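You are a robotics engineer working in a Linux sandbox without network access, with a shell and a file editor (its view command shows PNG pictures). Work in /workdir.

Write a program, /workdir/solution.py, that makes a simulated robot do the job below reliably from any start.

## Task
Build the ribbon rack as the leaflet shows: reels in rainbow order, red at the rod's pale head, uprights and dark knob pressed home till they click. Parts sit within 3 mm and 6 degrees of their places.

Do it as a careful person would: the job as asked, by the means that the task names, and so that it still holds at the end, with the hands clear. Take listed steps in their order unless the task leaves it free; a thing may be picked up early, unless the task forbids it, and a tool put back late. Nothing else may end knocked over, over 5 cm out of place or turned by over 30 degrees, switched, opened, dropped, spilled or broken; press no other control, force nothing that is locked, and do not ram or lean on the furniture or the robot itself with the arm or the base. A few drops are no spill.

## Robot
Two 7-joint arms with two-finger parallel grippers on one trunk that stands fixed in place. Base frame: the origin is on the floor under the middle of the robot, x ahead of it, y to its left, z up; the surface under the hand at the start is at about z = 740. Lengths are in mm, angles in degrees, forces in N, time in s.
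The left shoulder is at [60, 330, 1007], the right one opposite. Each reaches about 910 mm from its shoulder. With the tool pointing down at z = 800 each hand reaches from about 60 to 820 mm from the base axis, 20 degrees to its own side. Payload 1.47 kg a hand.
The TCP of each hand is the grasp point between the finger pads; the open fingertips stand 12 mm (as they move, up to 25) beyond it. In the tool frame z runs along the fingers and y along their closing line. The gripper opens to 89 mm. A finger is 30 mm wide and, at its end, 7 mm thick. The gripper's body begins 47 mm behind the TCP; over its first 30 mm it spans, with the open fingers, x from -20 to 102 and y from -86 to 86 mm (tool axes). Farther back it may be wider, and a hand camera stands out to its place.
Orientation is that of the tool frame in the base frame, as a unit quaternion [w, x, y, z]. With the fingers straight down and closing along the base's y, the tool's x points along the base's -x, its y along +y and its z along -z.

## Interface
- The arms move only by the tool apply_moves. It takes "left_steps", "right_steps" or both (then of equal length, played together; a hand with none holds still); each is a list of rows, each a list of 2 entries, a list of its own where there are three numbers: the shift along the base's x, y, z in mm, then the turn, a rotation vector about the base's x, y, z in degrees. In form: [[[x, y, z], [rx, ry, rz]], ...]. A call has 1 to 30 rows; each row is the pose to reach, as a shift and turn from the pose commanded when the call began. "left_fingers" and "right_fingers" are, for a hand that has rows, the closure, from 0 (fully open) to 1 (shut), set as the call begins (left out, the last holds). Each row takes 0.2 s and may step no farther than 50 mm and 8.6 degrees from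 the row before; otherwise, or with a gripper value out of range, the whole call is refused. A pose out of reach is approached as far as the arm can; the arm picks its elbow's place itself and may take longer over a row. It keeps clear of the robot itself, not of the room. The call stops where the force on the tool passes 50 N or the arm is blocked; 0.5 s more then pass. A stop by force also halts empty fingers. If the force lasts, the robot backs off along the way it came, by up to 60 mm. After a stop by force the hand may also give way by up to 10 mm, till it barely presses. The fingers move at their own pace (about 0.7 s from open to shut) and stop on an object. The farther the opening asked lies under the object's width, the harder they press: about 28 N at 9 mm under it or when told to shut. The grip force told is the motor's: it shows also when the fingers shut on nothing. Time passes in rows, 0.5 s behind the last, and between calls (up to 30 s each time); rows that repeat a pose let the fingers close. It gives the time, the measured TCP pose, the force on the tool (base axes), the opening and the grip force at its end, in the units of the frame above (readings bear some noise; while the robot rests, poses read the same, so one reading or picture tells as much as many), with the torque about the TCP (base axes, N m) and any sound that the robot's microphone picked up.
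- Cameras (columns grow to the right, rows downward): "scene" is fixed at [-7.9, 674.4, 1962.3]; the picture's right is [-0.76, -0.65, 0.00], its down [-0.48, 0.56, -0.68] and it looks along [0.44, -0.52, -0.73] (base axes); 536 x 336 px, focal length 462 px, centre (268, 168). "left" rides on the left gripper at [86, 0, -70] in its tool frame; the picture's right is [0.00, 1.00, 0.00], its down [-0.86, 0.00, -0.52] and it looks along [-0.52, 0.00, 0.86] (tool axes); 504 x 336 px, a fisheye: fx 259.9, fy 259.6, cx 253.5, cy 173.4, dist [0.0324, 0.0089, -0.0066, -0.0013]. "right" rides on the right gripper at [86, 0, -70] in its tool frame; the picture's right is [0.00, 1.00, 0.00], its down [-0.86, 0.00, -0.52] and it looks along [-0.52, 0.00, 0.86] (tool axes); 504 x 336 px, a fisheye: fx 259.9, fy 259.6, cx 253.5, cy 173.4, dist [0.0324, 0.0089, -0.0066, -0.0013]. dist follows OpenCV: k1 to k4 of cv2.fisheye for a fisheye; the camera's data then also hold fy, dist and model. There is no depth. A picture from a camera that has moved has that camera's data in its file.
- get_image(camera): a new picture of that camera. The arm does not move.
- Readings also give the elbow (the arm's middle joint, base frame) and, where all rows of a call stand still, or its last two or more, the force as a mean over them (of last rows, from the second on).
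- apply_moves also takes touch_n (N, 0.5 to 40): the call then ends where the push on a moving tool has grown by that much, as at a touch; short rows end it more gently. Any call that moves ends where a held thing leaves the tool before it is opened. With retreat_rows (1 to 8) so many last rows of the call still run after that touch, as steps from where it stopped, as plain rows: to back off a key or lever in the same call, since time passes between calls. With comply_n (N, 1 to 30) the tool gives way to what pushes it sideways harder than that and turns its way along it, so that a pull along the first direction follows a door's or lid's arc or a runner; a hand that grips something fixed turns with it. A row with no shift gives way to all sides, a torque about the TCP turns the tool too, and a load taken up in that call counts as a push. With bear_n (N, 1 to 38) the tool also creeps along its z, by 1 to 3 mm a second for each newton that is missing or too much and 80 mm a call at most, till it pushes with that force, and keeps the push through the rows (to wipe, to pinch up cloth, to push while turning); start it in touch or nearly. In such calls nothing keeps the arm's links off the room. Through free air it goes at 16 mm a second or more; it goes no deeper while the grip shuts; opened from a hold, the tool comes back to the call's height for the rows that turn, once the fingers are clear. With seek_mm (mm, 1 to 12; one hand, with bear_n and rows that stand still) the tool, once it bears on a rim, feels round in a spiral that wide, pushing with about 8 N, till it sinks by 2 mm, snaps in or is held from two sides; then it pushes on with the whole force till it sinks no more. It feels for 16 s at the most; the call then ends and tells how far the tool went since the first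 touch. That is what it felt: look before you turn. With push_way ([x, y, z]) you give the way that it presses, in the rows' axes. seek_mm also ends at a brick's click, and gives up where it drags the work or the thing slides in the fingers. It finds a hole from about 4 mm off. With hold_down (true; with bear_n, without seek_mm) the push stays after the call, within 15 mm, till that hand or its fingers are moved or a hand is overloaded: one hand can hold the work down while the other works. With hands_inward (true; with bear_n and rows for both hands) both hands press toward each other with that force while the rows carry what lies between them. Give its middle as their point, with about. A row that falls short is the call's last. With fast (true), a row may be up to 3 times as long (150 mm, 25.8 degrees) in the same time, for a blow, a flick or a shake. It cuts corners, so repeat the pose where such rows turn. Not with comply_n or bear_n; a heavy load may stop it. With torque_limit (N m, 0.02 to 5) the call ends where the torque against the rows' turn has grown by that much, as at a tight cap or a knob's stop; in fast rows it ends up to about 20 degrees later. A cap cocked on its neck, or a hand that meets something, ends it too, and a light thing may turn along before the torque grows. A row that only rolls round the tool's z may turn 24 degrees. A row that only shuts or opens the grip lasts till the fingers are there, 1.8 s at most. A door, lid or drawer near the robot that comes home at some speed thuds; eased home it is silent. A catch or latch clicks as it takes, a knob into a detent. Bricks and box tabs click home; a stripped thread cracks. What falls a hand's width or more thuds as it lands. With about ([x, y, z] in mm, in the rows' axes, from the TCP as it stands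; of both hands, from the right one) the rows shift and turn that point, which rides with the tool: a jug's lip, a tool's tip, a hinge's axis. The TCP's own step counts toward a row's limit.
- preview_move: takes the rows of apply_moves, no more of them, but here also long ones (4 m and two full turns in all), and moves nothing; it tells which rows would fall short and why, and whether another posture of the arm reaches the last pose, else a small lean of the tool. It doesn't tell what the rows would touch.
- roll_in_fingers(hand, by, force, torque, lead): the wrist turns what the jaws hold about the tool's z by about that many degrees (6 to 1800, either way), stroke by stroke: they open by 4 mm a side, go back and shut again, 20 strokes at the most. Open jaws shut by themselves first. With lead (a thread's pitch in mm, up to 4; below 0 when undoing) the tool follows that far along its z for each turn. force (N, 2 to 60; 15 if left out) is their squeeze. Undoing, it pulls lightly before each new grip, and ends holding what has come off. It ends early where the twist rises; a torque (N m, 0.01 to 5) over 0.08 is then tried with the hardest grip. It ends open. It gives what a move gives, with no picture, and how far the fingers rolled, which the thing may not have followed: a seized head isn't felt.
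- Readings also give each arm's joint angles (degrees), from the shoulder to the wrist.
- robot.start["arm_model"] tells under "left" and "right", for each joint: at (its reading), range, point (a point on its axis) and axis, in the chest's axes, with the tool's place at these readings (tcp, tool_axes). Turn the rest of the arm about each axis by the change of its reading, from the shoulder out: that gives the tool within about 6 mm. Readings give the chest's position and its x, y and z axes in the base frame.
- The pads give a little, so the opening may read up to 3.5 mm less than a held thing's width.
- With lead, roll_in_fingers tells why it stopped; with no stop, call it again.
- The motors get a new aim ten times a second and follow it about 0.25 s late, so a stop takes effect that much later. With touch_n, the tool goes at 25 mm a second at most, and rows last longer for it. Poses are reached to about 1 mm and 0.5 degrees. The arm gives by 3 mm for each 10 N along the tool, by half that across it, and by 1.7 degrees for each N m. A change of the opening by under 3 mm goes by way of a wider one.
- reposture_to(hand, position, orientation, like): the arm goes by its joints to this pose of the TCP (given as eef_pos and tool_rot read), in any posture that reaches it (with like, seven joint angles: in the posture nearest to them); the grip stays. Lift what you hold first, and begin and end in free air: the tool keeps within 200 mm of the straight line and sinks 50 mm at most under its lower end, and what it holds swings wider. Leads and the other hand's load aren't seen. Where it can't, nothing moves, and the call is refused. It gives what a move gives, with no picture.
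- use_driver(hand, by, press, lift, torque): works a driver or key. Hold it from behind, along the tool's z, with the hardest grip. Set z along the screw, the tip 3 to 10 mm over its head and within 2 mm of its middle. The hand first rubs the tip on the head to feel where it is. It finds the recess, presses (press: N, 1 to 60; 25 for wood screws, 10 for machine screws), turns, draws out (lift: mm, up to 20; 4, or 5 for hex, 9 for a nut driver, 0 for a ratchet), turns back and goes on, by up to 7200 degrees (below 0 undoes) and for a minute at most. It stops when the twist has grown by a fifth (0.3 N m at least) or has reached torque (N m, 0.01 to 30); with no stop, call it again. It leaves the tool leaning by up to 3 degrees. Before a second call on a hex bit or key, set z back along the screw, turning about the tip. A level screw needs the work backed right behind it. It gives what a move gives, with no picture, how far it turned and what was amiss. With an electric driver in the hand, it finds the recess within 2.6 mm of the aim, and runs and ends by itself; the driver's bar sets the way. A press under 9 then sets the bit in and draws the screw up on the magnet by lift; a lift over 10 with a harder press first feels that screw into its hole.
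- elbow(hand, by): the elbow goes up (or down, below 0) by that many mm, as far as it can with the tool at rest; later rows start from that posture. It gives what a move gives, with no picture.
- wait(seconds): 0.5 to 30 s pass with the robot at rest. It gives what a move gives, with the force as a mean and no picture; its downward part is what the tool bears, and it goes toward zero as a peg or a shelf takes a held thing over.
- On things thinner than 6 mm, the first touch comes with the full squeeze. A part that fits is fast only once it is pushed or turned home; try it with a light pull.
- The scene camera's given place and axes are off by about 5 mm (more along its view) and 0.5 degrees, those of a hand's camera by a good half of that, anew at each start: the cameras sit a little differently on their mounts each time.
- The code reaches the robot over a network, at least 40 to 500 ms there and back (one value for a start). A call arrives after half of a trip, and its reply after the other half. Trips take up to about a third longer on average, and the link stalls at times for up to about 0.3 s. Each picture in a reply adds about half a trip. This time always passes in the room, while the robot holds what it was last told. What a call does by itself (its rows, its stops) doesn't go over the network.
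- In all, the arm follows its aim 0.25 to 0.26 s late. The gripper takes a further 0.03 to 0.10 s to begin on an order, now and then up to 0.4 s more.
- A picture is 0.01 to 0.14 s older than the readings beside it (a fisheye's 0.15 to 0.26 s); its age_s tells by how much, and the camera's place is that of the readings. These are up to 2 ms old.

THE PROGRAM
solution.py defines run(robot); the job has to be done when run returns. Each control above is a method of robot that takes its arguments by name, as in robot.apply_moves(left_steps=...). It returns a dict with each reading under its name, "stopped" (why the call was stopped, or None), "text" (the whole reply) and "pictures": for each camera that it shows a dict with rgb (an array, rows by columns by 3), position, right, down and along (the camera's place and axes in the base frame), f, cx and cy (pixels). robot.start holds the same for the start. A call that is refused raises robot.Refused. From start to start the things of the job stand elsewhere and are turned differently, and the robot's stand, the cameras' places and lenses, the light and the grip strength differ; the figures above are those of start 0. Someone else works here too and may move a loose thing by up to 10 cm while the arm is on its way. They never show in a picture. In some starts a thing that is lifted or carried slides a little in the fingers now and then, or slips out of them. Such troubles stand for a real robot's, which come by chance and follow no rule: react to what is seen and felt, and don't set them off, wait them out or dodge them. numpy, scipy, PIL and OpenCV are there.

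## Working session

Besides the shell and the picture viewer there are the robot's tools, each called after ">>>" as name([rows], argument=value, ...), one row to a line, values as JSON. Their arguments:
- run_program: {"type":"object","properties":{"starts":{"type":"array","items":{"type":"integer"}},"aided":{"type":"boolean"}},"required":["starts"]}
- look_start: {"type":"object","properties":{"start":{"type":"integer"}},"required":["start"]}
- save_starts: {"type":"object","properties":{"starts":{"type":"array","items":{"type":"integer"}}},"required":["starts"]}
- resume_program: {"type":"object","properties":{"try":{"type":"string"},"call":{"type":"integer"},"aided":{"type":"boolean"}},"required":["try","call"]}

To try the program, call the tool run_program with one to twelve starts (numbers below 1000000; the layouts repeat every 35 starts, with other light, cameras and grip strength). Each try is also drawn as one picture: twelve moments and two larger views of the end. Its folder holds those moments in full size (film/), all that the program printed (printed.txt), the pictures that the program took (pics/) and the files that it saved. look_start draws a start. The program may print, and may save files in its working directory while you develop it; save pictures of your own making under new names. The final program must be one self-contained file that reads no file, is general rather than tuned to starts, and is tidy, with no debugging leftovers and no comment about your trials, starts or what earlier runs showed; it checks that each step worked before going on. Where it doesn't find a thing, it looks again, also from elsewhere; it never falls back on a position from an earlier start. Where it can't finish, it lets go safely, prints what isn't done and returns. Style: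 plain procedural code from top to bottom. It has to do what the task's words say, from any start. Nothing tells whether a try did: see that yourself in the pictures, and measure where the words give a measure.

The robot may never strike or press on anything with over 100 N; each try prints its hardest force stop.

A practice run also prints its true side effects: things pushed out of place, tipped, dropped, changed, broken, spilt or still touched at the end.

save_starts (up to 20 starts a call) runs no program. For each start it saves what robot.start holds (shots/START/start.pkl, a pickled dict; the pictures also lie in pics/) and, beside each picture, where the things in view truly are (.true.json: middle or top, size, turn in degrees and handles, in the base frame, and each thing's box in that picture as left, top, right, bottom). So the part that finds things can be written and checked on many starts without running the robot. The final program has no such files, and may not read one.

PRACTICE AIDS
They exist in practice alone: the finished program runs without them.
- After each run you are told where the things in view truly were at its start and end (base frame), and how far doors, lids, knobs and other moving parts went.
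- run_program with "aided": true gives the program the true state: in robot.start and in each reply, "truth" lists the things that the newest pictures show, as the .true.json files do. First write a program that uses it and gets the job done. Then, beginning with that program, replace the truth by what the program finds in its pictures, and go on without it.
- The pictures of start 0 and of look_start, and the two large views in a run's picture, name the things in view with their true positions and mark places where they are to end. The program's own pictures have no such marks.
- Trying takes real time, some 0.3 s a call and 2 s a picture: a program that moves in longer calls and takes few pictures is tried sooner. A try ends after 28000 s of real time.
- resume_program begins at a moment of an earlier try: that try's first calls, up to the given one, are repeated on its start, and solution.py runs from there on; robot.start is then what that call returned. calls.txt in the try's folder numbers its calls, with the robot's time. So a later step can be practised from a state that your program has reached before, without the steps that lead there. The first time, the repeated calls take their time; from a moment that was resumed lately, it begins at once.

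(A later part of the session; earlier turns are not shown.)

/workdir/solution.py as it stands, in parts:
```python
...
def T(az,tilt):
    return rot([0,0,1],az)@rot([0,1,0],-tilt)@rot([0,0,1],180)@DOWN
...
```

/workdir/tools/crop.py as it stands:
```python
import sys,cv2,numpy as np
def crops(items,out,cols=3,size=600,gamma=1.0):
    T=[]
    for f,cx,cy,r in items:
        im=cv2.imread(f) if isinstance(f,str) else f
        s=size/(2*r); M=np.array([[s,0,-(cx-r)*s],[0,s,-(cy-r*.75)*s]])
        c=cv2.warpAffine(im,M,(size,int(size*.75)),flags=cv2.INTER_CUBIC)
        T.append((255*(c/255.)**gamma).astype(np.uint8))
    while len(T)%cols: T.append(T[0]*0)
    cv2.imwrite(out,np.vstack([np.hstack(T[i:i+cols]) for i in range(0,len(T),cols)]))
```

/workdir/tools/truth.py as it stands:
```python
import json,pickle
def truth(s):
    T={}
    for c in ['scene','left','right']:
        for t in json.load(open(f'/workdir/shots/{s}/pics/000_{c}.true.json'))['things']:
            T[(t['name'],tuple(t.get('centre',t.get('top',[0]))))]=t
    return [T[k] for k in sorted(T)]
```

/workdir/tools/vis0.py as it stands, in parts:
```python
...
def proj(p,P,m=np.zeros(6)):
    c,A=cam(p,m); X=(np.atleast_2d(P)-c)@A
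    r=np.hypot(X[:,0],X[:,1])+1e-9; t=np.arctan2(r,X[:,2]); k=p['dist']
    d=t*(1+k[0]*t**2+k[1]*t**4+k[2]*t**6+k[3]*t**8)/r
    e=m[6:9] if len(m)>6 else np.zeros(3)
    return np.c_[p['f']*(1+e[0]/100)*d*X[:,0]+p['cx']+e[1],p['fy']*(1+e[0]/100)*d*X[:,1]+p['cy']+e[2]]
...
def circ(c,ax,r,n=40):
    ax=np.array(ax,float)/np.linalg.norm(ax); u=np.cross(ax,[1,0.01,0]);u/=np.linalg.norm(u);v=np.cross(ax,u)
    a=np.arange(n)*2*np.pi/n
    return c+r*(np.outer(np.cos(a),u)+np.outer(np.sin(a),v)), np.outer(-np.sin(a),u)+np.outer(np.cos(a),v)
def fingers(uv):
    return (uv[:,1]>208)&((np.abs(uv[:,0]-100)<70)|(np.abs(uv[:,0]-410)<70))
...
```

View /workdir/v/a.png

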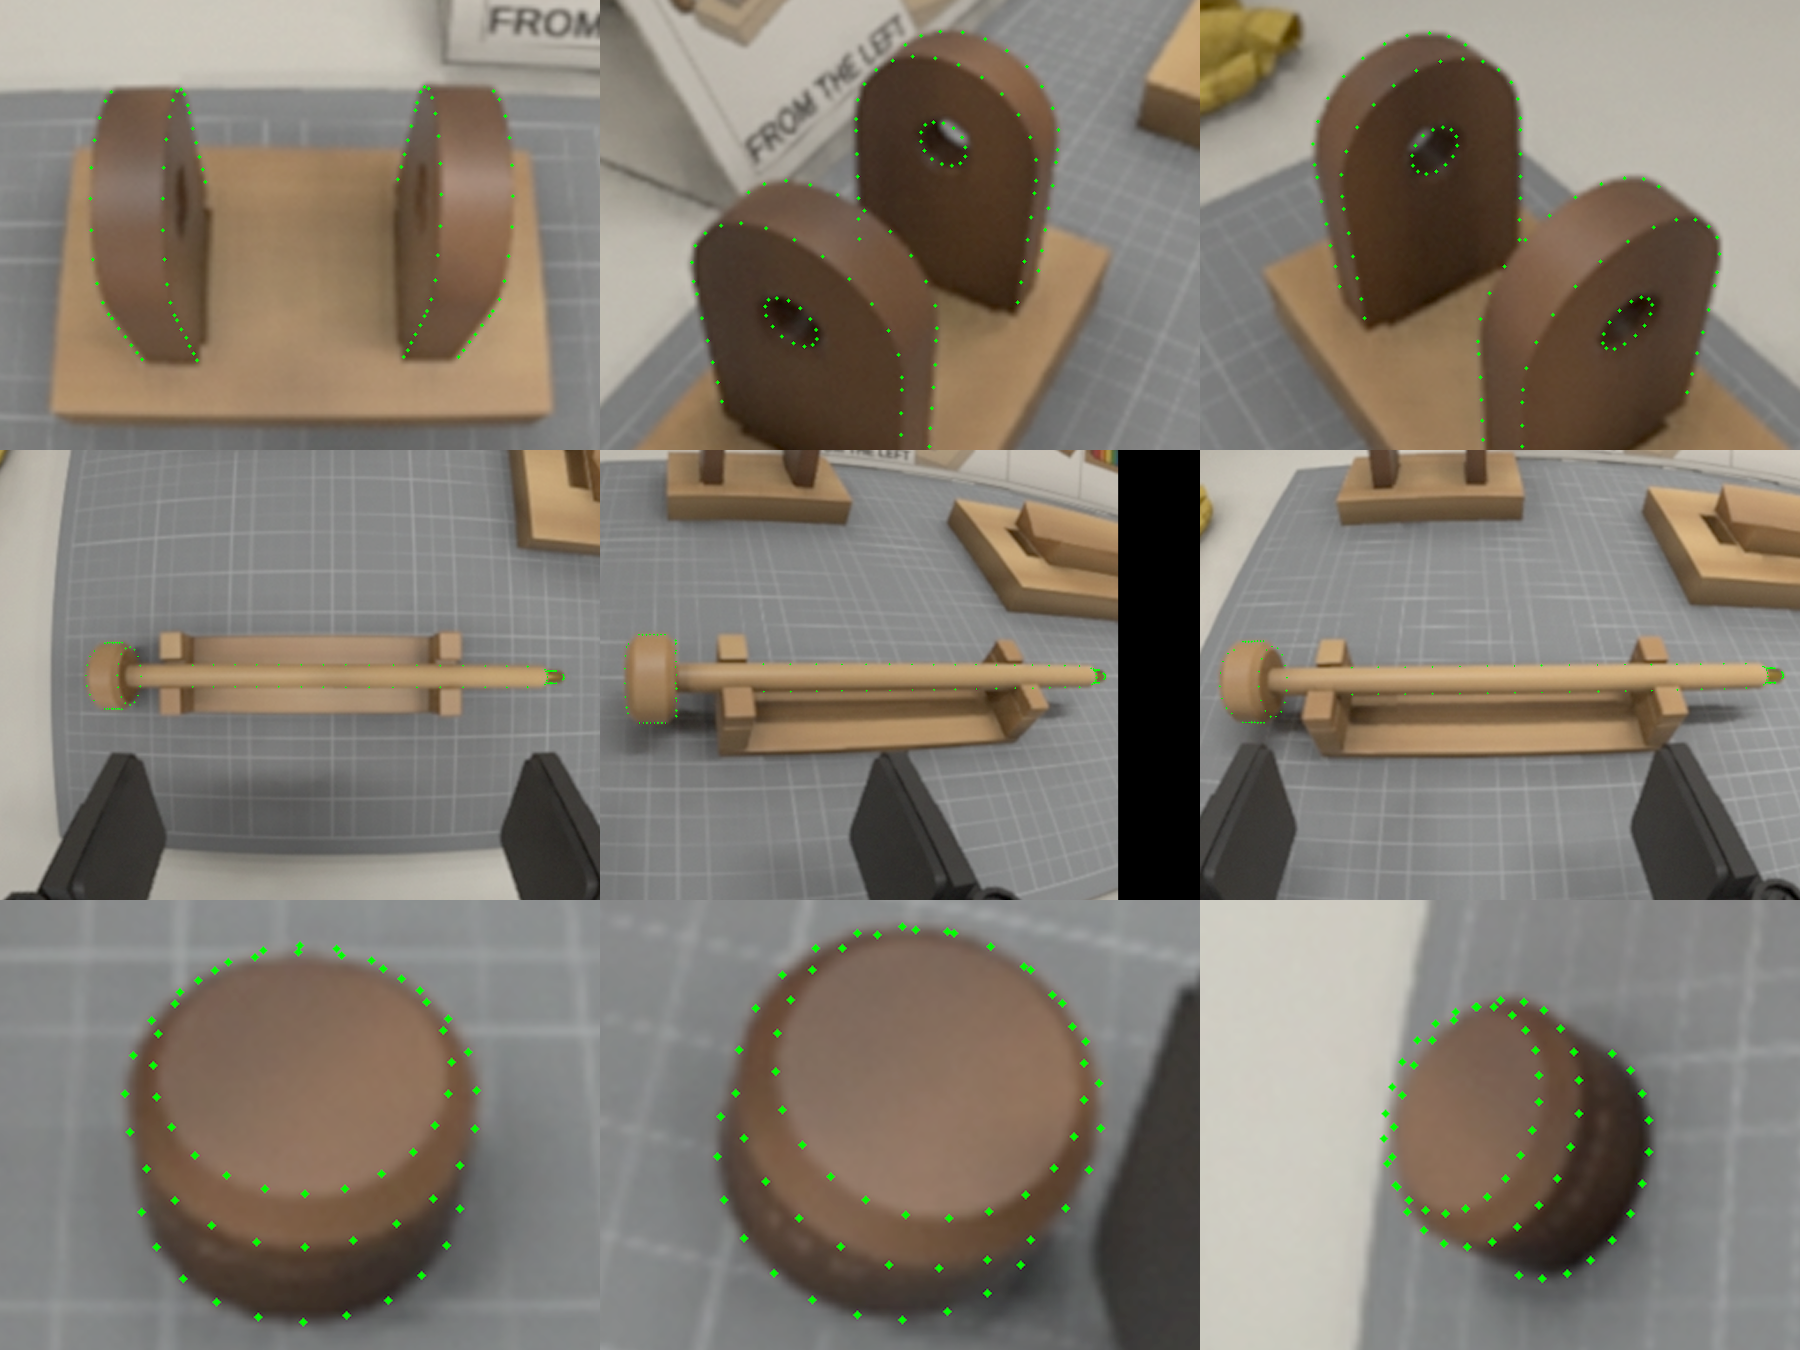

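```bash
cd /workdir; cat > tools/lib1.py <<'E'
import numpy as np, cv2, pickle
from scipy.spatial.transform import Rotation as Rot
np.set_printoptions(precision=2,suppress=True,linewidth=200)
S={}
X,Y,Z=np.eye(3)
def turn(ax,deg): return Rot.from_rotvec(np.radians(deg)*np.array(ax,float)/np.linalg.norm(ax)).as_matrix()
def q2R(q): return Rot.from_quat(np.roll(q,-1)).as_matrix()
def R2q(R): return np.roll(Rot.from_matrix(R).as_quat(),1).tolist()
def rv(R): return Rot.from_matrix(R).as_rotvec(degrees=True)
def tool(az,tilt):
    return turn(Z,az)@turn(Y,-tilt)@np.diag([1.,-1,-1])
def fk(h,Q):
    m=S['arm'][h]; Q=np.atleast_2d(Q); n=len(Q)
    R=np.tile(np.eye(3),(n,1,1)); t=np.tile([0,0,1007.],(n,1)); P=[];A=[]
    for j in range(7):
        a=np.array(m['axis'][j]);a/=np.linalg.norm(a);p=np.array(m['point'][j])
        P.append(R@p+t);A.append(R@a)
        K=np.cross(np.eye(3),a); d=np.radians(Q[:,j]-m['at'][j])[:,None,None]
        R=R@(np.eye(3)+np.sin(d)*K+(1-np.cos(d))*(K@K)); t=P[-1]-R@p
    return R@np.array(m['tcp'])+t,R@np.array(m['tool_axes']).T,np.stack(P,1),np.stack(A,1)
def ik(h,p,R,Q,its=60):
    lim=np.array(S['arm'][h]['range']); Q=np.array(np.atleast_2d(Q),float)
    for i in range(its):
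        a,B,P,A=fk(h,Q)
        e=np.c_[(p-a)/300,Rot.from_matrix(R@B.transpose(0,2,1)).as_rotvec()]
        J=np.concatenate([np.cross(A,a[:,None]-P)/300,A],2).transpose(0,2,1)
        Ji=J.transpose(0,2,1)@np.linalg.inv(J@J.transpose(0,2,1)+(1e-2 if i<its//2 else 1e-4)*np.eye(6))
        d=(Ji@e[...,None])[...,0]
        d*=np.minimum(1,0.3/(np.abs(d).max(1,keepdims=True)+1e-9))
        Q=np.clip(Q+np.degrees(d),lim[:,0]+4,lim[:,1]-4)
    return Q,np.linalg.norm(e,axis=1)*300
def best(h,p,R):
    seeds=np.array([[a,10,-a*.5,110,b,60,c] for a in(-40,0,40) for b in(-60,0,60) for c in(-100,0,100)],float)
    Q,e=ik(h,p,R,seeds); _,_,P,_=fk(h,Q)
    c=e*100-P[:,3,2]/3+np.abs(Q[:,4])*.2+np.abs(Q[:,6])*.1+np.maximum(0,30-Q[:,5])
    return Q[np.argmin(c)],e[np.argmin(c)]
def init(robot):
    S['r']=robot; S['last']=robot.start; S['arm']=robot.start.get('arm_model') or pickle.load(open('/workdir/shots/8/start.pkl','rb'))['arm_model']
def meas(h):
    r=S['last']; return np.array(r[h+'_eef_pos'],float),q2R(r[h+'_tool_rot'])
def do(name,**kw):
    S['last']=r=getattr(S['r'],name)(**kw)
    t=[l for l in r['text'].split('\n') if not l.startswith(('left','right','clock','chest','truth'))]
    if t or r['stopped']: print('   <',name,t,r['stopped'])
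    return r
def rep(h,p,R):
    q,e=best(h,np.array(p,float),R)
    do('reposture_to',hand=h,position=list(map(float,p)),orientation=R2q(R),like=q.tolist())
    print('rep',h,q,round(e,2),np.array(S['last'][h+'_joint angles'])-q,meas(h)[0]-p,rv(meas(h)[1]@R.T))
def step(h,d,r=(0,0,0),n=None,hold=0,fingers=None,**kw):
    d=np.array(d,float);r=np.array(r,float)
    n=n or int(max(1,np.ceil(np.linalg.norm(d)/30),np.ceil(np.linalg.norm(r)/7)))
    rows=[[(d*(i+1)/n).tolist(),(r*(i+1)/n).tolist()] for i in range(n)]; rows+=[rows[-1]]*hold
    if fingers is not None: kw[h+'_fingers']=fingers
    return do('apply_moves',**{h+'_steps':rows},**kw)
def go(h,p,R,fix=0,**kw):
    for k in range(1+fix):
        a,B=meas(h); r=step(h,np.array(p)-a,rv(R@B.T),**kw)
    return r
def snap(h,name):
    r=do('get_image',camera=h); p=r['pictures'][h]
    pickle.dump((p,r.get('truth'),{k:v for k,v in r.items() if k!='pictures'}),open(name+'.pkl','wb'))
    cv2.imwrite(name+'.png',p['rgb'][:,:,::-1]); return r
def campose(target,dist,R):
    return np.array(target,float)-dist*R@np.array([-.5173,0,.8558])-R@np.array([86,0,-70.])
E
cat tools/lib1.py > solution.py; cat >> solution.py <<'E'
def run(robot):
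    init(robot)
    h='right'; p=np.array([600,-150,900.]); R=tool(60,20)
    rep(h,p,R)
    def e(tag): print(tag,meas(h)[0]-p,rv(meas(h)[1]@R.T),np.array(S['last'][h+'_joint angles']))
    for i in range(2): do('wait',seconds=1); e('wait')
    for i in range(3): step(h,[0,0,0]); e('zero')
    for d in [[.3,0,0]]*4+[[0,.5,0]]*4+[[0,0,-1]]*3+[[0,0,-30],[0,0,30],[0,30,0],[0,-30,0],[30,0,0],[-30,0,0]]:
        step(h,d); p+=d; e(str(d))
    for d in [[0,0,-30],[0,0,30],[0,30,0],[0,-30,0]]:
        step(h,d,n=8,hold=3); p+=d; e('slow'+str(d))
    for i in range(5):
        step(h,p-meas(h)[0],rv(R@meas(h)[1].T)); e('fix')
    rep('right',[520,-60,930],tool(0,0))
    R=tool(-90,100); 
    rep('left',campose([560,-60,990],240,R),R)
    for f in(0,.37,.66,1):
        step('right',[0,0,0],hold=4,fingers=f); print(f,S['last']['right_finger_gap']); snap('left',f'g{int(f*100):03d}')
    step('right',[0,0,0],hold=4,fingers=.37)
    rep('right',[520,-60,930],tool(-90,0)); snap('left','h0')
    rep('right',[520,-60,930],tool(-45,0)); snap('left','h1')
    rep('left',[450,400,1000],tool(0,0))
    R=tool(10,70)
    rep('right',campose([815,-95,815],190,R),R); snap('right','leaf0')
    go('right',campose([815,-95,815],150,R),R); snap('right','leaf1')
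    R=tool(0,40)
    rep('right',[650,-50,1000],R); snap('right','leaf2')
    snap('scene','scene')
E
```

```text
(no output)
```

>>> run_program(starts=[8], aided=true)

```text
start 8: the program crashed; ended at 70 s after 50 calls; force stops 0; side effects: none; picture: runs/006_start8/film.png
truly, at the start (base frame, mm): ribbon rack base middle [663.0, 50.0, 769.0], turned -90.0 degrees; ribbon rod middle [552.0, 261.0, 774.0], turned 0.0 degrees; red ribbon reel middle [592.0, -231.0, 761.0], turned -50.0 degrees; orange ribbon reel middle [538.0, 10.0, 761.0], turned -90.0 degrees; yellow ribbon reel middle [723.0, -150.0, 761.0], turned -90.0 degrees; green ribbon reel middle [444.0, -153.0, 758.0], turned -148.0 degrees; blue ribbon reel middle [718.0, -272.0, 761.0], turned 27.0 degrees; purple ribbon reel middle [607.0, -136.0, 761.0], turned 118.0 degrees; walnut upright middle [723.0, 328.0, 790.0], turned -90.0 degrees; walnut upright middle [723.0, 272.0, 790.0], turned -90.0 degrees; walnut end knob middle [496.0, -62.0, 758.0], turned -173.0 degrees; yellow baby t-shirt middle [676.0, 554.0, 772.0]
truly, at the end (base frame, mm): ribbon rack base middle [663.0, 50.0, 769.0], turned -90.0 degrees; ribbon rod middle [552.0, 261.0, 774.0], turned 0.0 degrees; red ribbon reel middle [592.0, -231.0, 761.0], turned -50.0 degrees; orange ribbon reel middle [538.0, 10.0, 761.0], turned -90.0 degrees; yellow ribbon reel middle [723.0, -150.0, 761.0], turned -90.0 degrees; green ribbon reel middle [444.0, -153.0, 758.0], turned -148.0 degrees; blue ribbon reel middle [718.0, -272.0, 761.0], turned 27.0 degrees; purple ribbon reel middle [607.0, -136.0, 761.0], turned 118.0 degrees; walnut upright middle [723.0, 328.0, 790.0], turned -90.0 degrees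; walnut upright middle [723.0, 272.0, 790.0], turned -90.0 degrees; walnut end knob middle [496.0, -62.0, 758.0], turned -173.0 degrees; ribbon rack leaflet middle [891.0, 50.0, 873.0], turned -90.0 degrees; grey project board middle [623.0, 50.0, 744.0], turned -90.0 degrees; rod cradle middle [553.0, 270.0, 762.0], turned -90.0 degrees; pink baby t-shirt middle [677.0, -447.0, 773.0]; yellow baby t-shirt middle [676.0, 554.0, 772.0]
] [-20.3  18.2  37.5 115.5   5.1  35.7 -49.4]
slow[0, 30, 0] [-0.3 -0.2 -0.2] [-0.16 -0.17  0.01] [-16.4  19.8  36.8 114.    2.7  35.  -44.9]
slow[0, -30, 0] [-0.1  0.6 -0.6] [-0.16 -0.17  0.01] [-20.1  18.4  37.3 115.7   5.1  35.5 -49.5]
fix [ 0.6 -0.2  0.6] [0.28 0.21 0.11] [-20.5  18.5  37.5 115.4   5.7  35.9 -50.1]
fix [-0.3  0.  -1.2] [0.28 0.21 0.11] [-20.5  18.5  37.5 115.7   5.7  35.6 -50.1]
fix [-0.7  0.1 -0.1] [-0.47 -0.17 -0.43] [-19.9  18.   37.1 116.    5.   35.2 -48.9]
fix [ 0.4 -0.3  1. ] [ 0.15 -0.28  0.18] [-20.5  18.1  37.5 115.8   5.7  35.3 -50.1]
fix [-0.5 -0.2 -0.2] [0.18 0.16 0.09] [-20.5  18.3  37.5 115.6   5.8  35.7 -50.1]
rep right [ 38.58  14.07  -8.97 105.71   2.5   60.42  28.64] 0.0 [-1.38 -0.27  1.47  0.19 -0.3  -0.12  0.26] [-0.1 -0.4  0.6] [ 0.23 -0.11 -0.11]
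rep left [ -12.86   28.2    14.27  114.63   91.86   92.76 -142.  ] 0.0 [-1.24  0.3   1.43 -0.23 -0.56 -0.46  0.2 ] [-0.1  -0.26  0.04] [ 0.02  0.09 -0.24]
0 88.8
   < get_image ['taken'] None
0.37 55.9
   < get_image ['taken'] None
0.66 29.7
   < get_image ['taken'] None
1 0.0
   < get_image ['taken'] None
rep right [ 39.73  14.09 -10.22 105.74   2.85  60.42 118.41] 0.0 [ 0.27 -0.09 -0.38  0.26  0.05 -0.32  0.09] [ 0.2 -0.2  0. ] [ 0.08 -0.24 -0.16]
   < get_image ['taken'] None
rep right [ 30.3   13.9    0.11 105.74  -0.03  60.37  75.42] 0.0 [ 1.   -0.1  -1.11  0.26  0.23 -0.27 -0.22] [-0.1 -0.1 -0.1] [ 0.06 -0.15 -0.03]
   < get_image ['taken'] None
rep left [ -6.75 -15.25  -3.12 127.26  -0.89  67.97  -9.43] 0.0 [ 0.35 -0.15 -0.28  0.14 -0.11 -0.17  0.03] [-0.2  0.   0. ] [ 0.   -0.23 -0.11]
rep right [   7.78   36.49   12.98  102.71 -159.6    31.07  157.86] 0.0 [-2.08  0.31  2.42  0.19  0.1   0.53 -1.56] [-0.24  0.68  0.08] [-0.04  0.03  0.06]
   < get_image ['taken'] None
Traceback (most recent call last):
  File "solution.py", line 90, in run
    go('right',campose([815,-95,815],150,R),R); snap('right','leaf1')
    ~~^^^^^^^^^^^^^^^^^^^^^^^^^^^^^^^^^^^^^^^^
  File "solution.py", line 58, in go
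    a,B=meas(h); r=step(h,np.array(p)-a,rv(R@B.T),**kw)
        ~~~~^^^
  File "solution.py", line 40, in meas
    r=S['last']; return np.array(r[h+'_eef_pos'],float),q2R(r[h+'_tool_rot'])
                                 ~^^^^^^^^^^^^^^
KeyError: 'right_eef_pos'
```

```bash
cd /workdir; head -33 runs/006_start8/printed.txt | cut -c1-170; python3 - <<'E'
import sys,pickle; sys.path.insert(0,'tools')
from crop import *
d='runs/006_start8/'
p,t,r=pickle.load(open(d+'leaf0.pkl','rb')); print([x for x in t if 'leaf' in x['name']], r.keys())
crops([(d+k+'.png',252,168,200) for k in 'g000 g037 g100 h0 h1'.split()]+[(d+'leaf0.png',252,168,150)],'v/a.png',gamma=0.6)
E
```

```text
rep right [-22.6   18.15  39.57 115.86   4.73  35.91 -49.37] 0.0 [ 1.1  -0.25 -1.17 -0.06  0.37  0.19 -0.23] [ 0.3 -0.1  0. ] [-0.25  0.04 -0.06]
wait [0.3 0.  0. ] [-0.21 -0.07  0.02] [-21.5  17.8  38.4 115.8   5.2  36.  -49.7]
wait [0.3 0.  0. ] [-0.21 -0.07  0.02] [-21.5  17.8  38.4 115.8   5.2  36.  -49.7]
zero [0.3 0.  0. ] [-0.21 -0.07  0.02] [-21.5  17.8  38.4 115.8   5.2  36.  -49.7]
zero [0.3 0.  0. ] [-0.21 -0.07  0.02] [-21.5  17.8  38.4 115.8   5.2  36.  -49.7]
zero [0.3 0.  0. ] [-0.21 -0.07  0.02] [-21.5  17.8  38.4 115.8   5.2  36.  -49.7]
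[0.3, 0, 0] [ 0.6 -0.2  0.5] [-0.21 -0.07  0.02] [-21.4  18.   38.3 115.6   5.   36.1 -49.7]
[0.3, 0, 0] [ 0.4 -0.2 -0.9] [-0.21 -0.07  0.02] [-21.4  18.1  38.3 115.7   5.   35.9 -49.6]
[0.3, 0, 0] [ 1.  -0.5 -0.7] [-0.21 -0.07  0.02] [-21.3  18.3  38.2 115.5   4.9  35.9 -49.6]
[0.3, 0, 0] [0.5 0.  0.4] [-0.21 -0.07  0.02] [-21.4  18.1  38.3 115.5   5.   36.1 -49.6]
[0, 0.5, 0] [ 0.6 -0.5  0.4] [-0.21 -0.07  0.02] [-21.3  18.1  38.3 115.5   5.   36.1 -49.6]
[0, 0.5, 0] [-0.3  0.   0.1] [-0.21 -0.07  0.02] [-21.2  18.   38.3 115.6   5.   36.  -49.5]
[0, 0.5, 0] [1.1 0.4 0.5] [-0.27  0.03  0.03] [-21.   18.3  38.2 115.2   4.7  36.1 -49.2]
[0, 0.5, 0] [ 0.1  0.5 -0.8] [-0.21 -0.07  0.02] [-21.   18.3  38.2 115.5   4.8  35.8 -49.2]
[0, 0, -1] [ 0.   0.4 -0.6] [-0.21 -0.07  0.02] [-20.9  18.4  38.2 115.5   4.7  35.7 -49.2]
[0, 0, -1] [0.  0.4 0.3] [-0.21 -0.07  0.02] [-20.9  18.4  38.2 115.5   4.7  35.7 -49.2]
[0, 0, -1] [-0.8  1.   0.1] [-0.27  0.03  0.03] [-20.9  18.4  38.2 115.8   4.7  35.5 -49.2]
[0, 0, -30] [-0.6  1.2  1.3] [-0.27  0.03  0.03] [-19.5  21.5  36.7 117.1   2.8  31.4 -48.6]
[0, 0, 30] [0.5 1.5 1.4] [-0.21 -0.07  0.02] [-20.6  18.4  38.  115.5   4.7  35.6 -49. ]
[0, 30, 0] [0.  0.5 1. ] [-0.11 -0.01  0.04] [-16.8  19.9  37.3 113.8   2.4  35.3 -44.6]
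[0, -30, 0] [-1.4  1.2  0.7] [-0.21 -0.07  0.02] [-20.6  18.1  37.9 115.9   5.   35.5 -49.3]
[30, 0, 0] [-0.9  0.4  1.3] [-0.28  0.    0.19] [-18.2  23.6  35.5 108.4   1.3  38.2 -47.8]
[-30, 0, 0] [-0.7  1.   1.4] [-0.16 -0.17  0.01] [-20.6  18.1  37.8 115.7   5.1  35.6 -49.4]
slow[0, 0, -30] [ 0.4 -0.6 -0.3] [-0.16 -0.17  0.01] [-19.3  21.6  36.2 117.1   3.1  31.2 -49.1]
slow[0, 0, 30] [0.1 0.9 1.4] [-0.16 -0.17  0.01] [-20.3  18.2  37.5 115.5   5.1  35.7 -49.4]
slow[0, 30, 0] [-0.3 -0.2 -0.2] [-0.16 -0.17  0.01] [-16.4  19.8  36.8 114.    2.7  35.  -44.9]
slow[0, -30, 0] [-0.1  0.6 -0.6] [-0.16 -0.17  0.01] [-20.1  18.4  37.3 115.7   5.1  35.5 -49.5]
fix [ 0.6 -0.2  0.6] [0.28 0.21 0.11] [-20.5  18.5  37.5 115.4   5.7  35.9 -50.1]
fix [-0.3  0.  -1.2] [0.28 0.21 0.11] [-20.5  18.5  37.5 115.7   5.7  35.6 -50.1]
fix [-0.7  0.1 -0.1] [-0.47 -0.17 -0.43] [-19.9  18.   37.1 116.    5.   35.2 -48.9]
fix [ 0.4 -0.3  1. ] [ 0.15 -0.28  0.18] [-20.5  18.1  37.5 115.8   5.7  35.3 -50.1]
fix [-0.5 -0.2 -0.2] [0.18 0.16 0.09] [-20.5  18.3  37.5 115.6   5.8  35.7 -50.1]
rep right [ 38.58  14.07  -8.97 105.71   2.5   60.42  28.64] 0.0 [-1.38 -0.27  1.47  0.19 -0.3  -0.12  0.26] [-0.1 -0.4  0.6] [ 0.23 -0.11 -0.11]
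[{'name': 'ribbon rack leaflet', 'centre': [891.0, 50.0, 873.0], 'size': [420.0, 193.0, 265.0], 'yaw': -90.0, 'tilt': 0, 'foot_top_z': [740.0, 1005.0]}] dict_keys(['stopped', 'text', 'taken', 'truth'])
```

View /workdir/v/a.png

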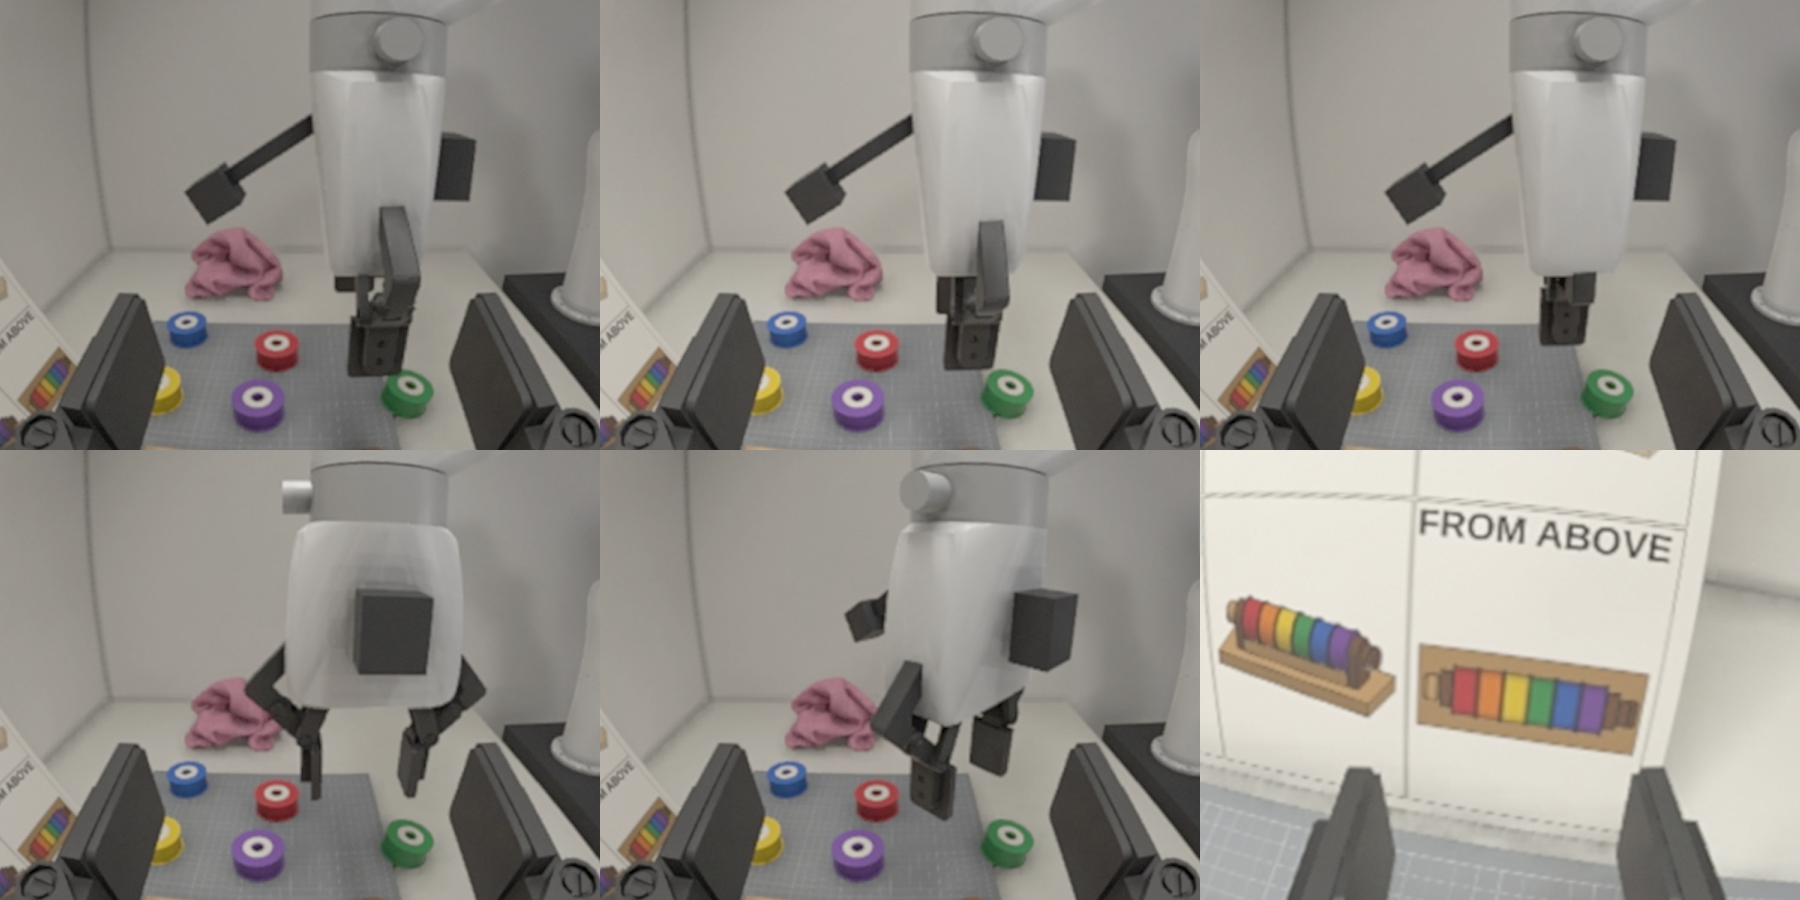

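```bash
cd /workdir; cat > tools/g.py <<'E'
import sys; sys.path.insert(0,'tools')
from vis0 import *
M=pickle.load(open('v/M.pkl','rb'))
d='runs/006_start8/'
def plane(p,m,o,u,v,ur,vr,s,grid=10):
    U,V=np.meshgrid(np.arange(ur[0],ur[1],1/s),np.arange(vr[0],vr[1],1/s))
    P=o+U.reshape(-1,1)*u+V.reshape(-1,1)*v
    uv=proj(p,P,m).reshape(*U.shape,2).astype(np.float32)
    im=cv2.remap(p['rgb'][:,:,::-1].copy(),uv[...,0],uv[...,1],cv2.INTER_CUBIC); im=(255*(im/255.)**.6).astype(np.uint8)
    if grid:
      for a in range(-300,300,20):
        cv2.line(im,(int((a-ur[0])*s),0),(int((a-ur[0])*s),2000),(0,200,0),1);cv2.putText(im,str(a),(int((a-ur[0])*s),12),0,.4,(0,0,255))
        cv2.line(im,(0,int((a-vr[0])*s)),(2000,int((a-vr[0])*s)),(0,200,0),1);cv2.putText(im,str(a),(0,int((a-vr[0])*s)),0,.4,(0,0,255))
    return im
o=np.array([520,-60,930.])
a=plane(pickle.load(open(d+'g100.pkl','rb'))[0],M['l'],o,np.array([1.,0,0]),np.array([0,0,-1.]),(-80,140),(-200,40),3.5)
b=plane(pickle.load(open(d+'h0.pkl','rb'))[0],M['l'],o,np.array([1.,0,0]),np.array([0,0,-1.]),(-100,100),(-200,40),3.5)
p=pickle.load(open(d+'leaf0.pkl','rb'))[0]
v=np.array([193,0,265.]);v/=np.linalg.norm(v)
c=plane(p,M['r'],np.array([794.5,50,740]),np.array([0,-1.,0]),-v,(90,215),(-95,-25),11.76,0)
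cv2.imwrite('v/a.png',np.vstack([np.hstack([a,b]),cv2.resize(c,(1470,c.shape[0]))[150:700]]))
E
python3 tools/g.py
```

```text
(no output)
```

View /workdir/v/a.png

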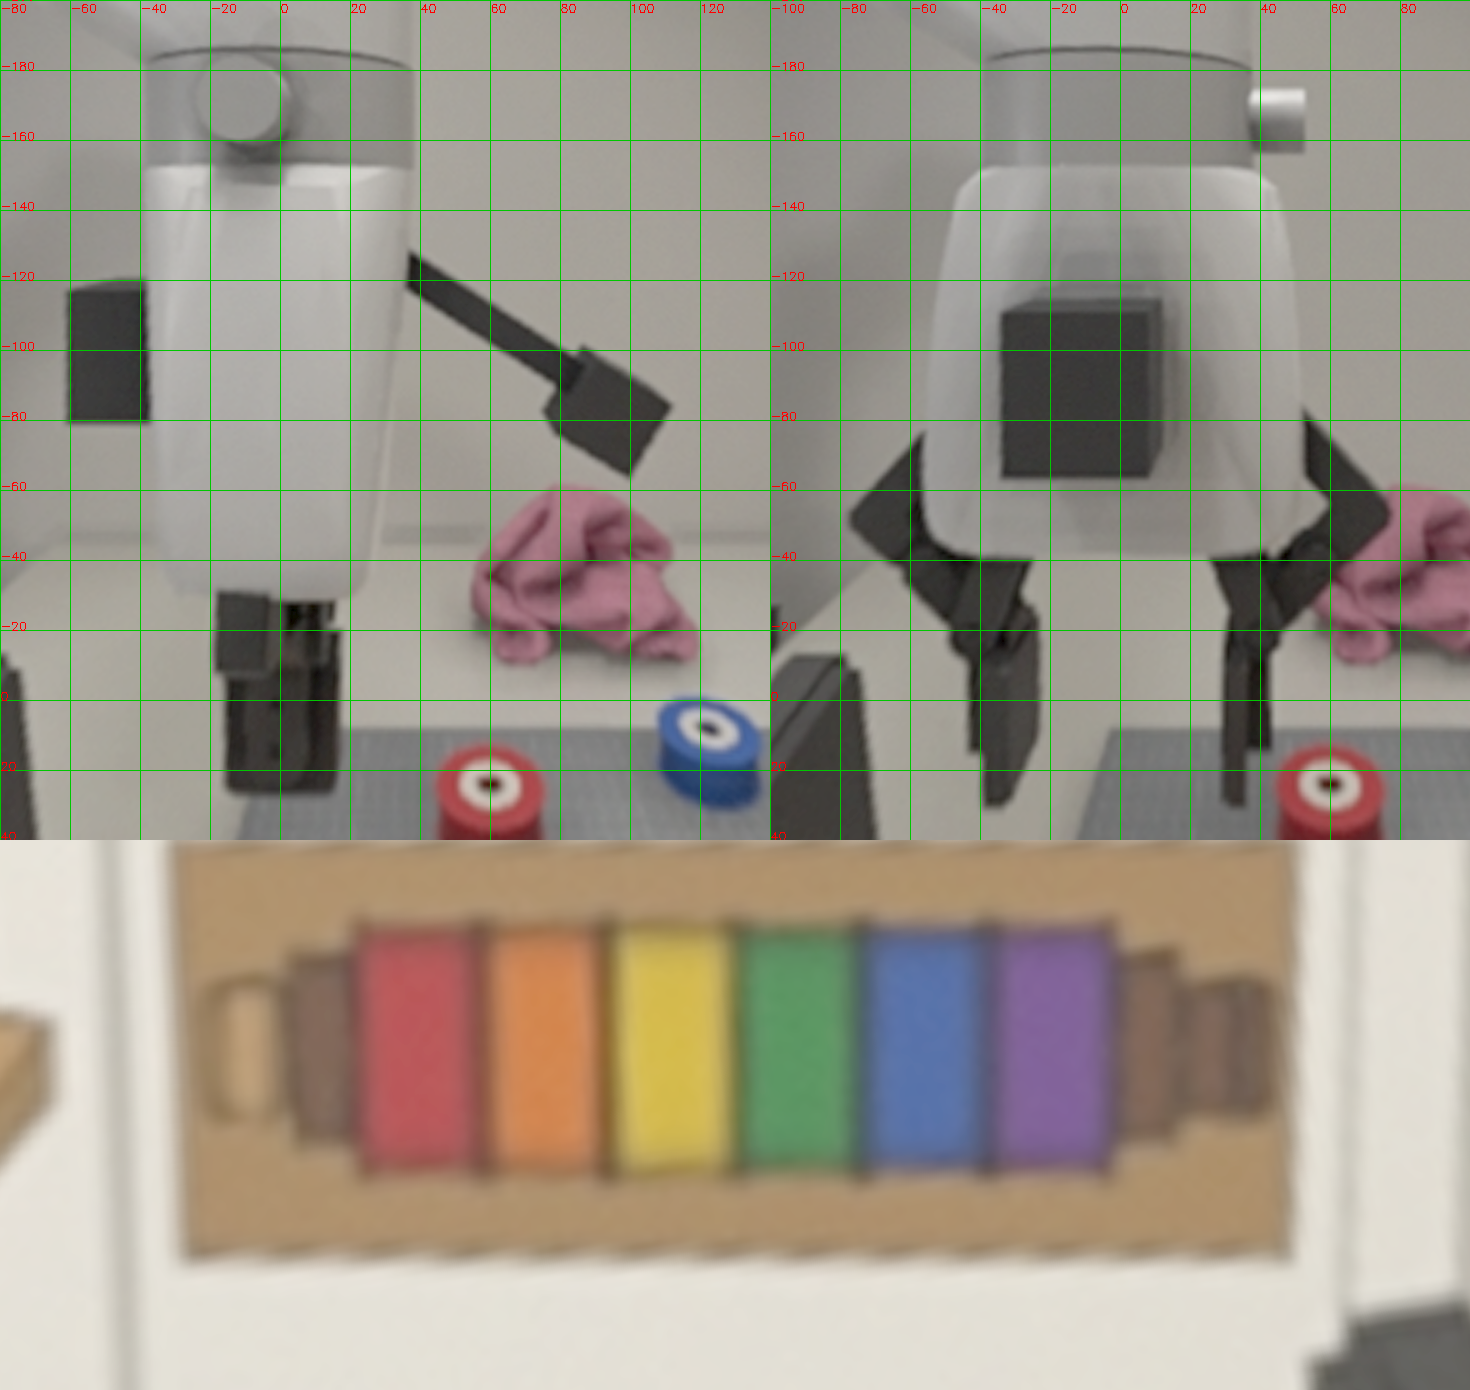

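```bash
cd /workdir; cat > tools/col.py <<'E'
import sys; sys.path.insert(0,'tools')
from vis0 import *
from truth import truth
D={}
for s in range(35):
    d=pickle.load(open(f'shots/{s}/start.pkl','rb'))
    for h in('left','right'):
        p=d['pictures'][h]; im=cv2.GaussianBlur(p['rgb'].astype(np.float32),(0,0),.7)
        mx=im.max(2);mn=im.min(2); g=np.median(im[(mx-mn<.3*mx)&(mx>60)&(mx<245)],0)
        L=np.log((im+4)/(g+4))
        if h=='right': print(s,g.round(0),end='; ')
        for t in truth(s):
            n=t['name'].split()[0] if 'reel' in t['name'] else t['name']; c=np.array(t['centre'])
            if 'reel' in t['name']:
                if t['tilt']: continue
                P=circ(c+[0,0,12.5],[0,0,1],21.5,12)[0]
            elif 'knob' in n: P=circ(c+[0,0,4],[0,0,1],4,6)[0]
            elif 'base' in n or 'board' in n:
                R=Rot.from_euler('z',t['yaw'],degrees=True).as_matrix()
                P=np.array([[a,b,0] for a in range(-90,91,30) for b in(-30,0,30)])@R.T*(1 if 'base' in n else 3)+c
            elif 'shirt' in n: P=circ(c,[0,0,1],35,12)[0]
            elif n=='walnut upright': P=c+np.array([[0,0,5],[0,0,10],[5,0,5.]])
            else: continue
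            uv=proj(p,P).round().astype(int); ok=(uv[:,0]>5)&(uv[:,0]<499)&(uv[:,1]>5)&(uv[:,1]<331)&~fingers(uv)
            if ok.mean()>.6: D.setdefault(n,[]).append(np.median(L[uv[ok,1],uv[ok,0]],0))
print()
for n,v in D.items():
    v=np.array(v); F=np.c_[v[:,0]-v[:,1],v[:,1]-v[:,2],v.max(1)]
    print(f'{n:22s}',len(v),np.percentile(F,[5,50,95],axis=0).T.round(2).tolist())
E
python3 tools/col.py
```

```text
0 [156. 154. 146.]; 1 [184. 166. 147.]; 2 [122. 116. 110.]; 3 [145. 141. 132.]; 4 [183. 179. 167.]; 5 [144. 139. 129.]; 6 [162. 159. 153.]; 7 [161. 150. 136.]; 8 [173. 169. 156.]; 9 [129. 128. 123.]; 10 [182. 175. 166.]; 11 [137. 129. 119.]; 12 [165. 150. 132.]; 13 [169. 163. 150.]; 14 [168. 166. 157.]; 15 [117. 121. 118.]; 16 [159. 145. 132.]; 17 [162. 157. 146.]; 18 [169. 164. 153.]; 19 [135. 127. 118.]; 20 [185. 181. 168.]; 21 [147. 150. 142.]; 22 [163. 159. 152.]; 23 [142. 137. 128.]; 24 [185. 179. 170.]; 25 [168. 167. 161.]; 26 [150. 155. 149.]; 27 [169. 163. 151.]; 28 [190. 192. 182.]; 29 [140. 136. 126.]; 30 [168. 170. 161.]; 31 [123. 118. 108.]; 32 [186. 189. 185.]; 33 [158. 152. 142.]; 34 [152. 152. 142.]; 
yellow                 36 [[0.08, 0.13, 0.14], [0.56, 1.01, 1.32], [0.2, 0.29, 0.38]]
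green                  46 [[-0.83, -0.75, -0.56], [0.4, 0.49, 0.55], [-0.32, -0.15, -0.04]]
orange                 45 [[0.46, 0.55, 0.59], [0.38, 0.78, 0.9], [0.21, 0.29, 0.44]]
purple                 43 [[0.25, 0.38, 0.42], [-0.84, -0.77, -0.62], [-0.12, 0.02, 0.13]]
red                    43 [[0.62, 1.0, 1.17], [-0.14, -0.1, -0.03], [-0.14, 0.02, 0.12]]
walnut end knob        62 [[0.23, 0.3, 0.33], [0.12, 0.2, 0.25], [-0.52, -0.35, -0.17]]
ribbon rack base       35 [[0.21, 0.24, 0.28], [0.34, 0.37, 0.39], [-0.1, -0.03, 0.15]]
yellow baby t-shirt    8 [[0.14, 0.19, 0.22], [0.71, 0.88, 1.03], [-0.44, -0.28, -0.05]]
blue                   29 [[-0.53, -0.39, -0.14], [-0.72, -0.63, -0.33], [-0.0, 0.04, 0.14]]
grey project board     55 [[-0.05, -0.04, 0.03], [-0.09, -0.05, 0.05], [-0.37, -0.2, -0.07]]
pink baby t-shirt      11 [[0.5, 0.51, 0.55], [-0.25, -0.24, -0.22], [-0.22, -0.06, 0.08]]
walnut upright         42 [[0.26, 0.31, 0.37], [0.17, 0.23, 0.34], [-1.14, -0.72, -0.35]]
```

```bash
cd /workdir; python3 - <<'E'
import pickle,numpy as np,cv2
T=[]
for s in (9,13,31,18):
    p=pickle.load(open(f'shots/{s}/start.pkl','rb'))['pictures']['scene']
    y0=150 if s==18 else 50
    Yy,Xx=np.meshgrid(np.arange(900,-900,-2.),np.arange(1200,100,-2.))
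    P=np.stack([Xx,Yy+y0,Xx*0+740],-1)-p['position']
    u=P@p['right']/(P@p['along'])*p['f']+p['cx'];v=P@p['down']/(P@p['along'])*p['f']+p['cy']
    im=cv2.remap(p['rgb'][:,:,::-1].copy(),u.astype('f4'),v.astype('f4'),1)
    for a in range(-800,900,100): cv2.line(im,((900-a)//2,0),((900-a)//2,20),(0,0,255));cv2.putText(im,str(a),((900-a)//2,30),0,.35,(0,0,255))
    for a in range(200,1200,100): cv2.line(im,(0,(1200-a)//2),(20,(1200-a)//2),(0,0,255));cv2.putText(im,str(a),(20,(1200-a)//2),0,.35,(0,0,255))
    T.append(im);print(p['position'])
cv2.imwrite('v/a.png',np.vstack([np.hstack(T[:2]),np.hstack(T[2:])]))
E
```

```text
[ 283.4  154.  1835.5]
[ 247.8  111.8 2075.1]
[ 155.1  145.4 2063.6]
[ 367.8   66.8 1793.5]
```

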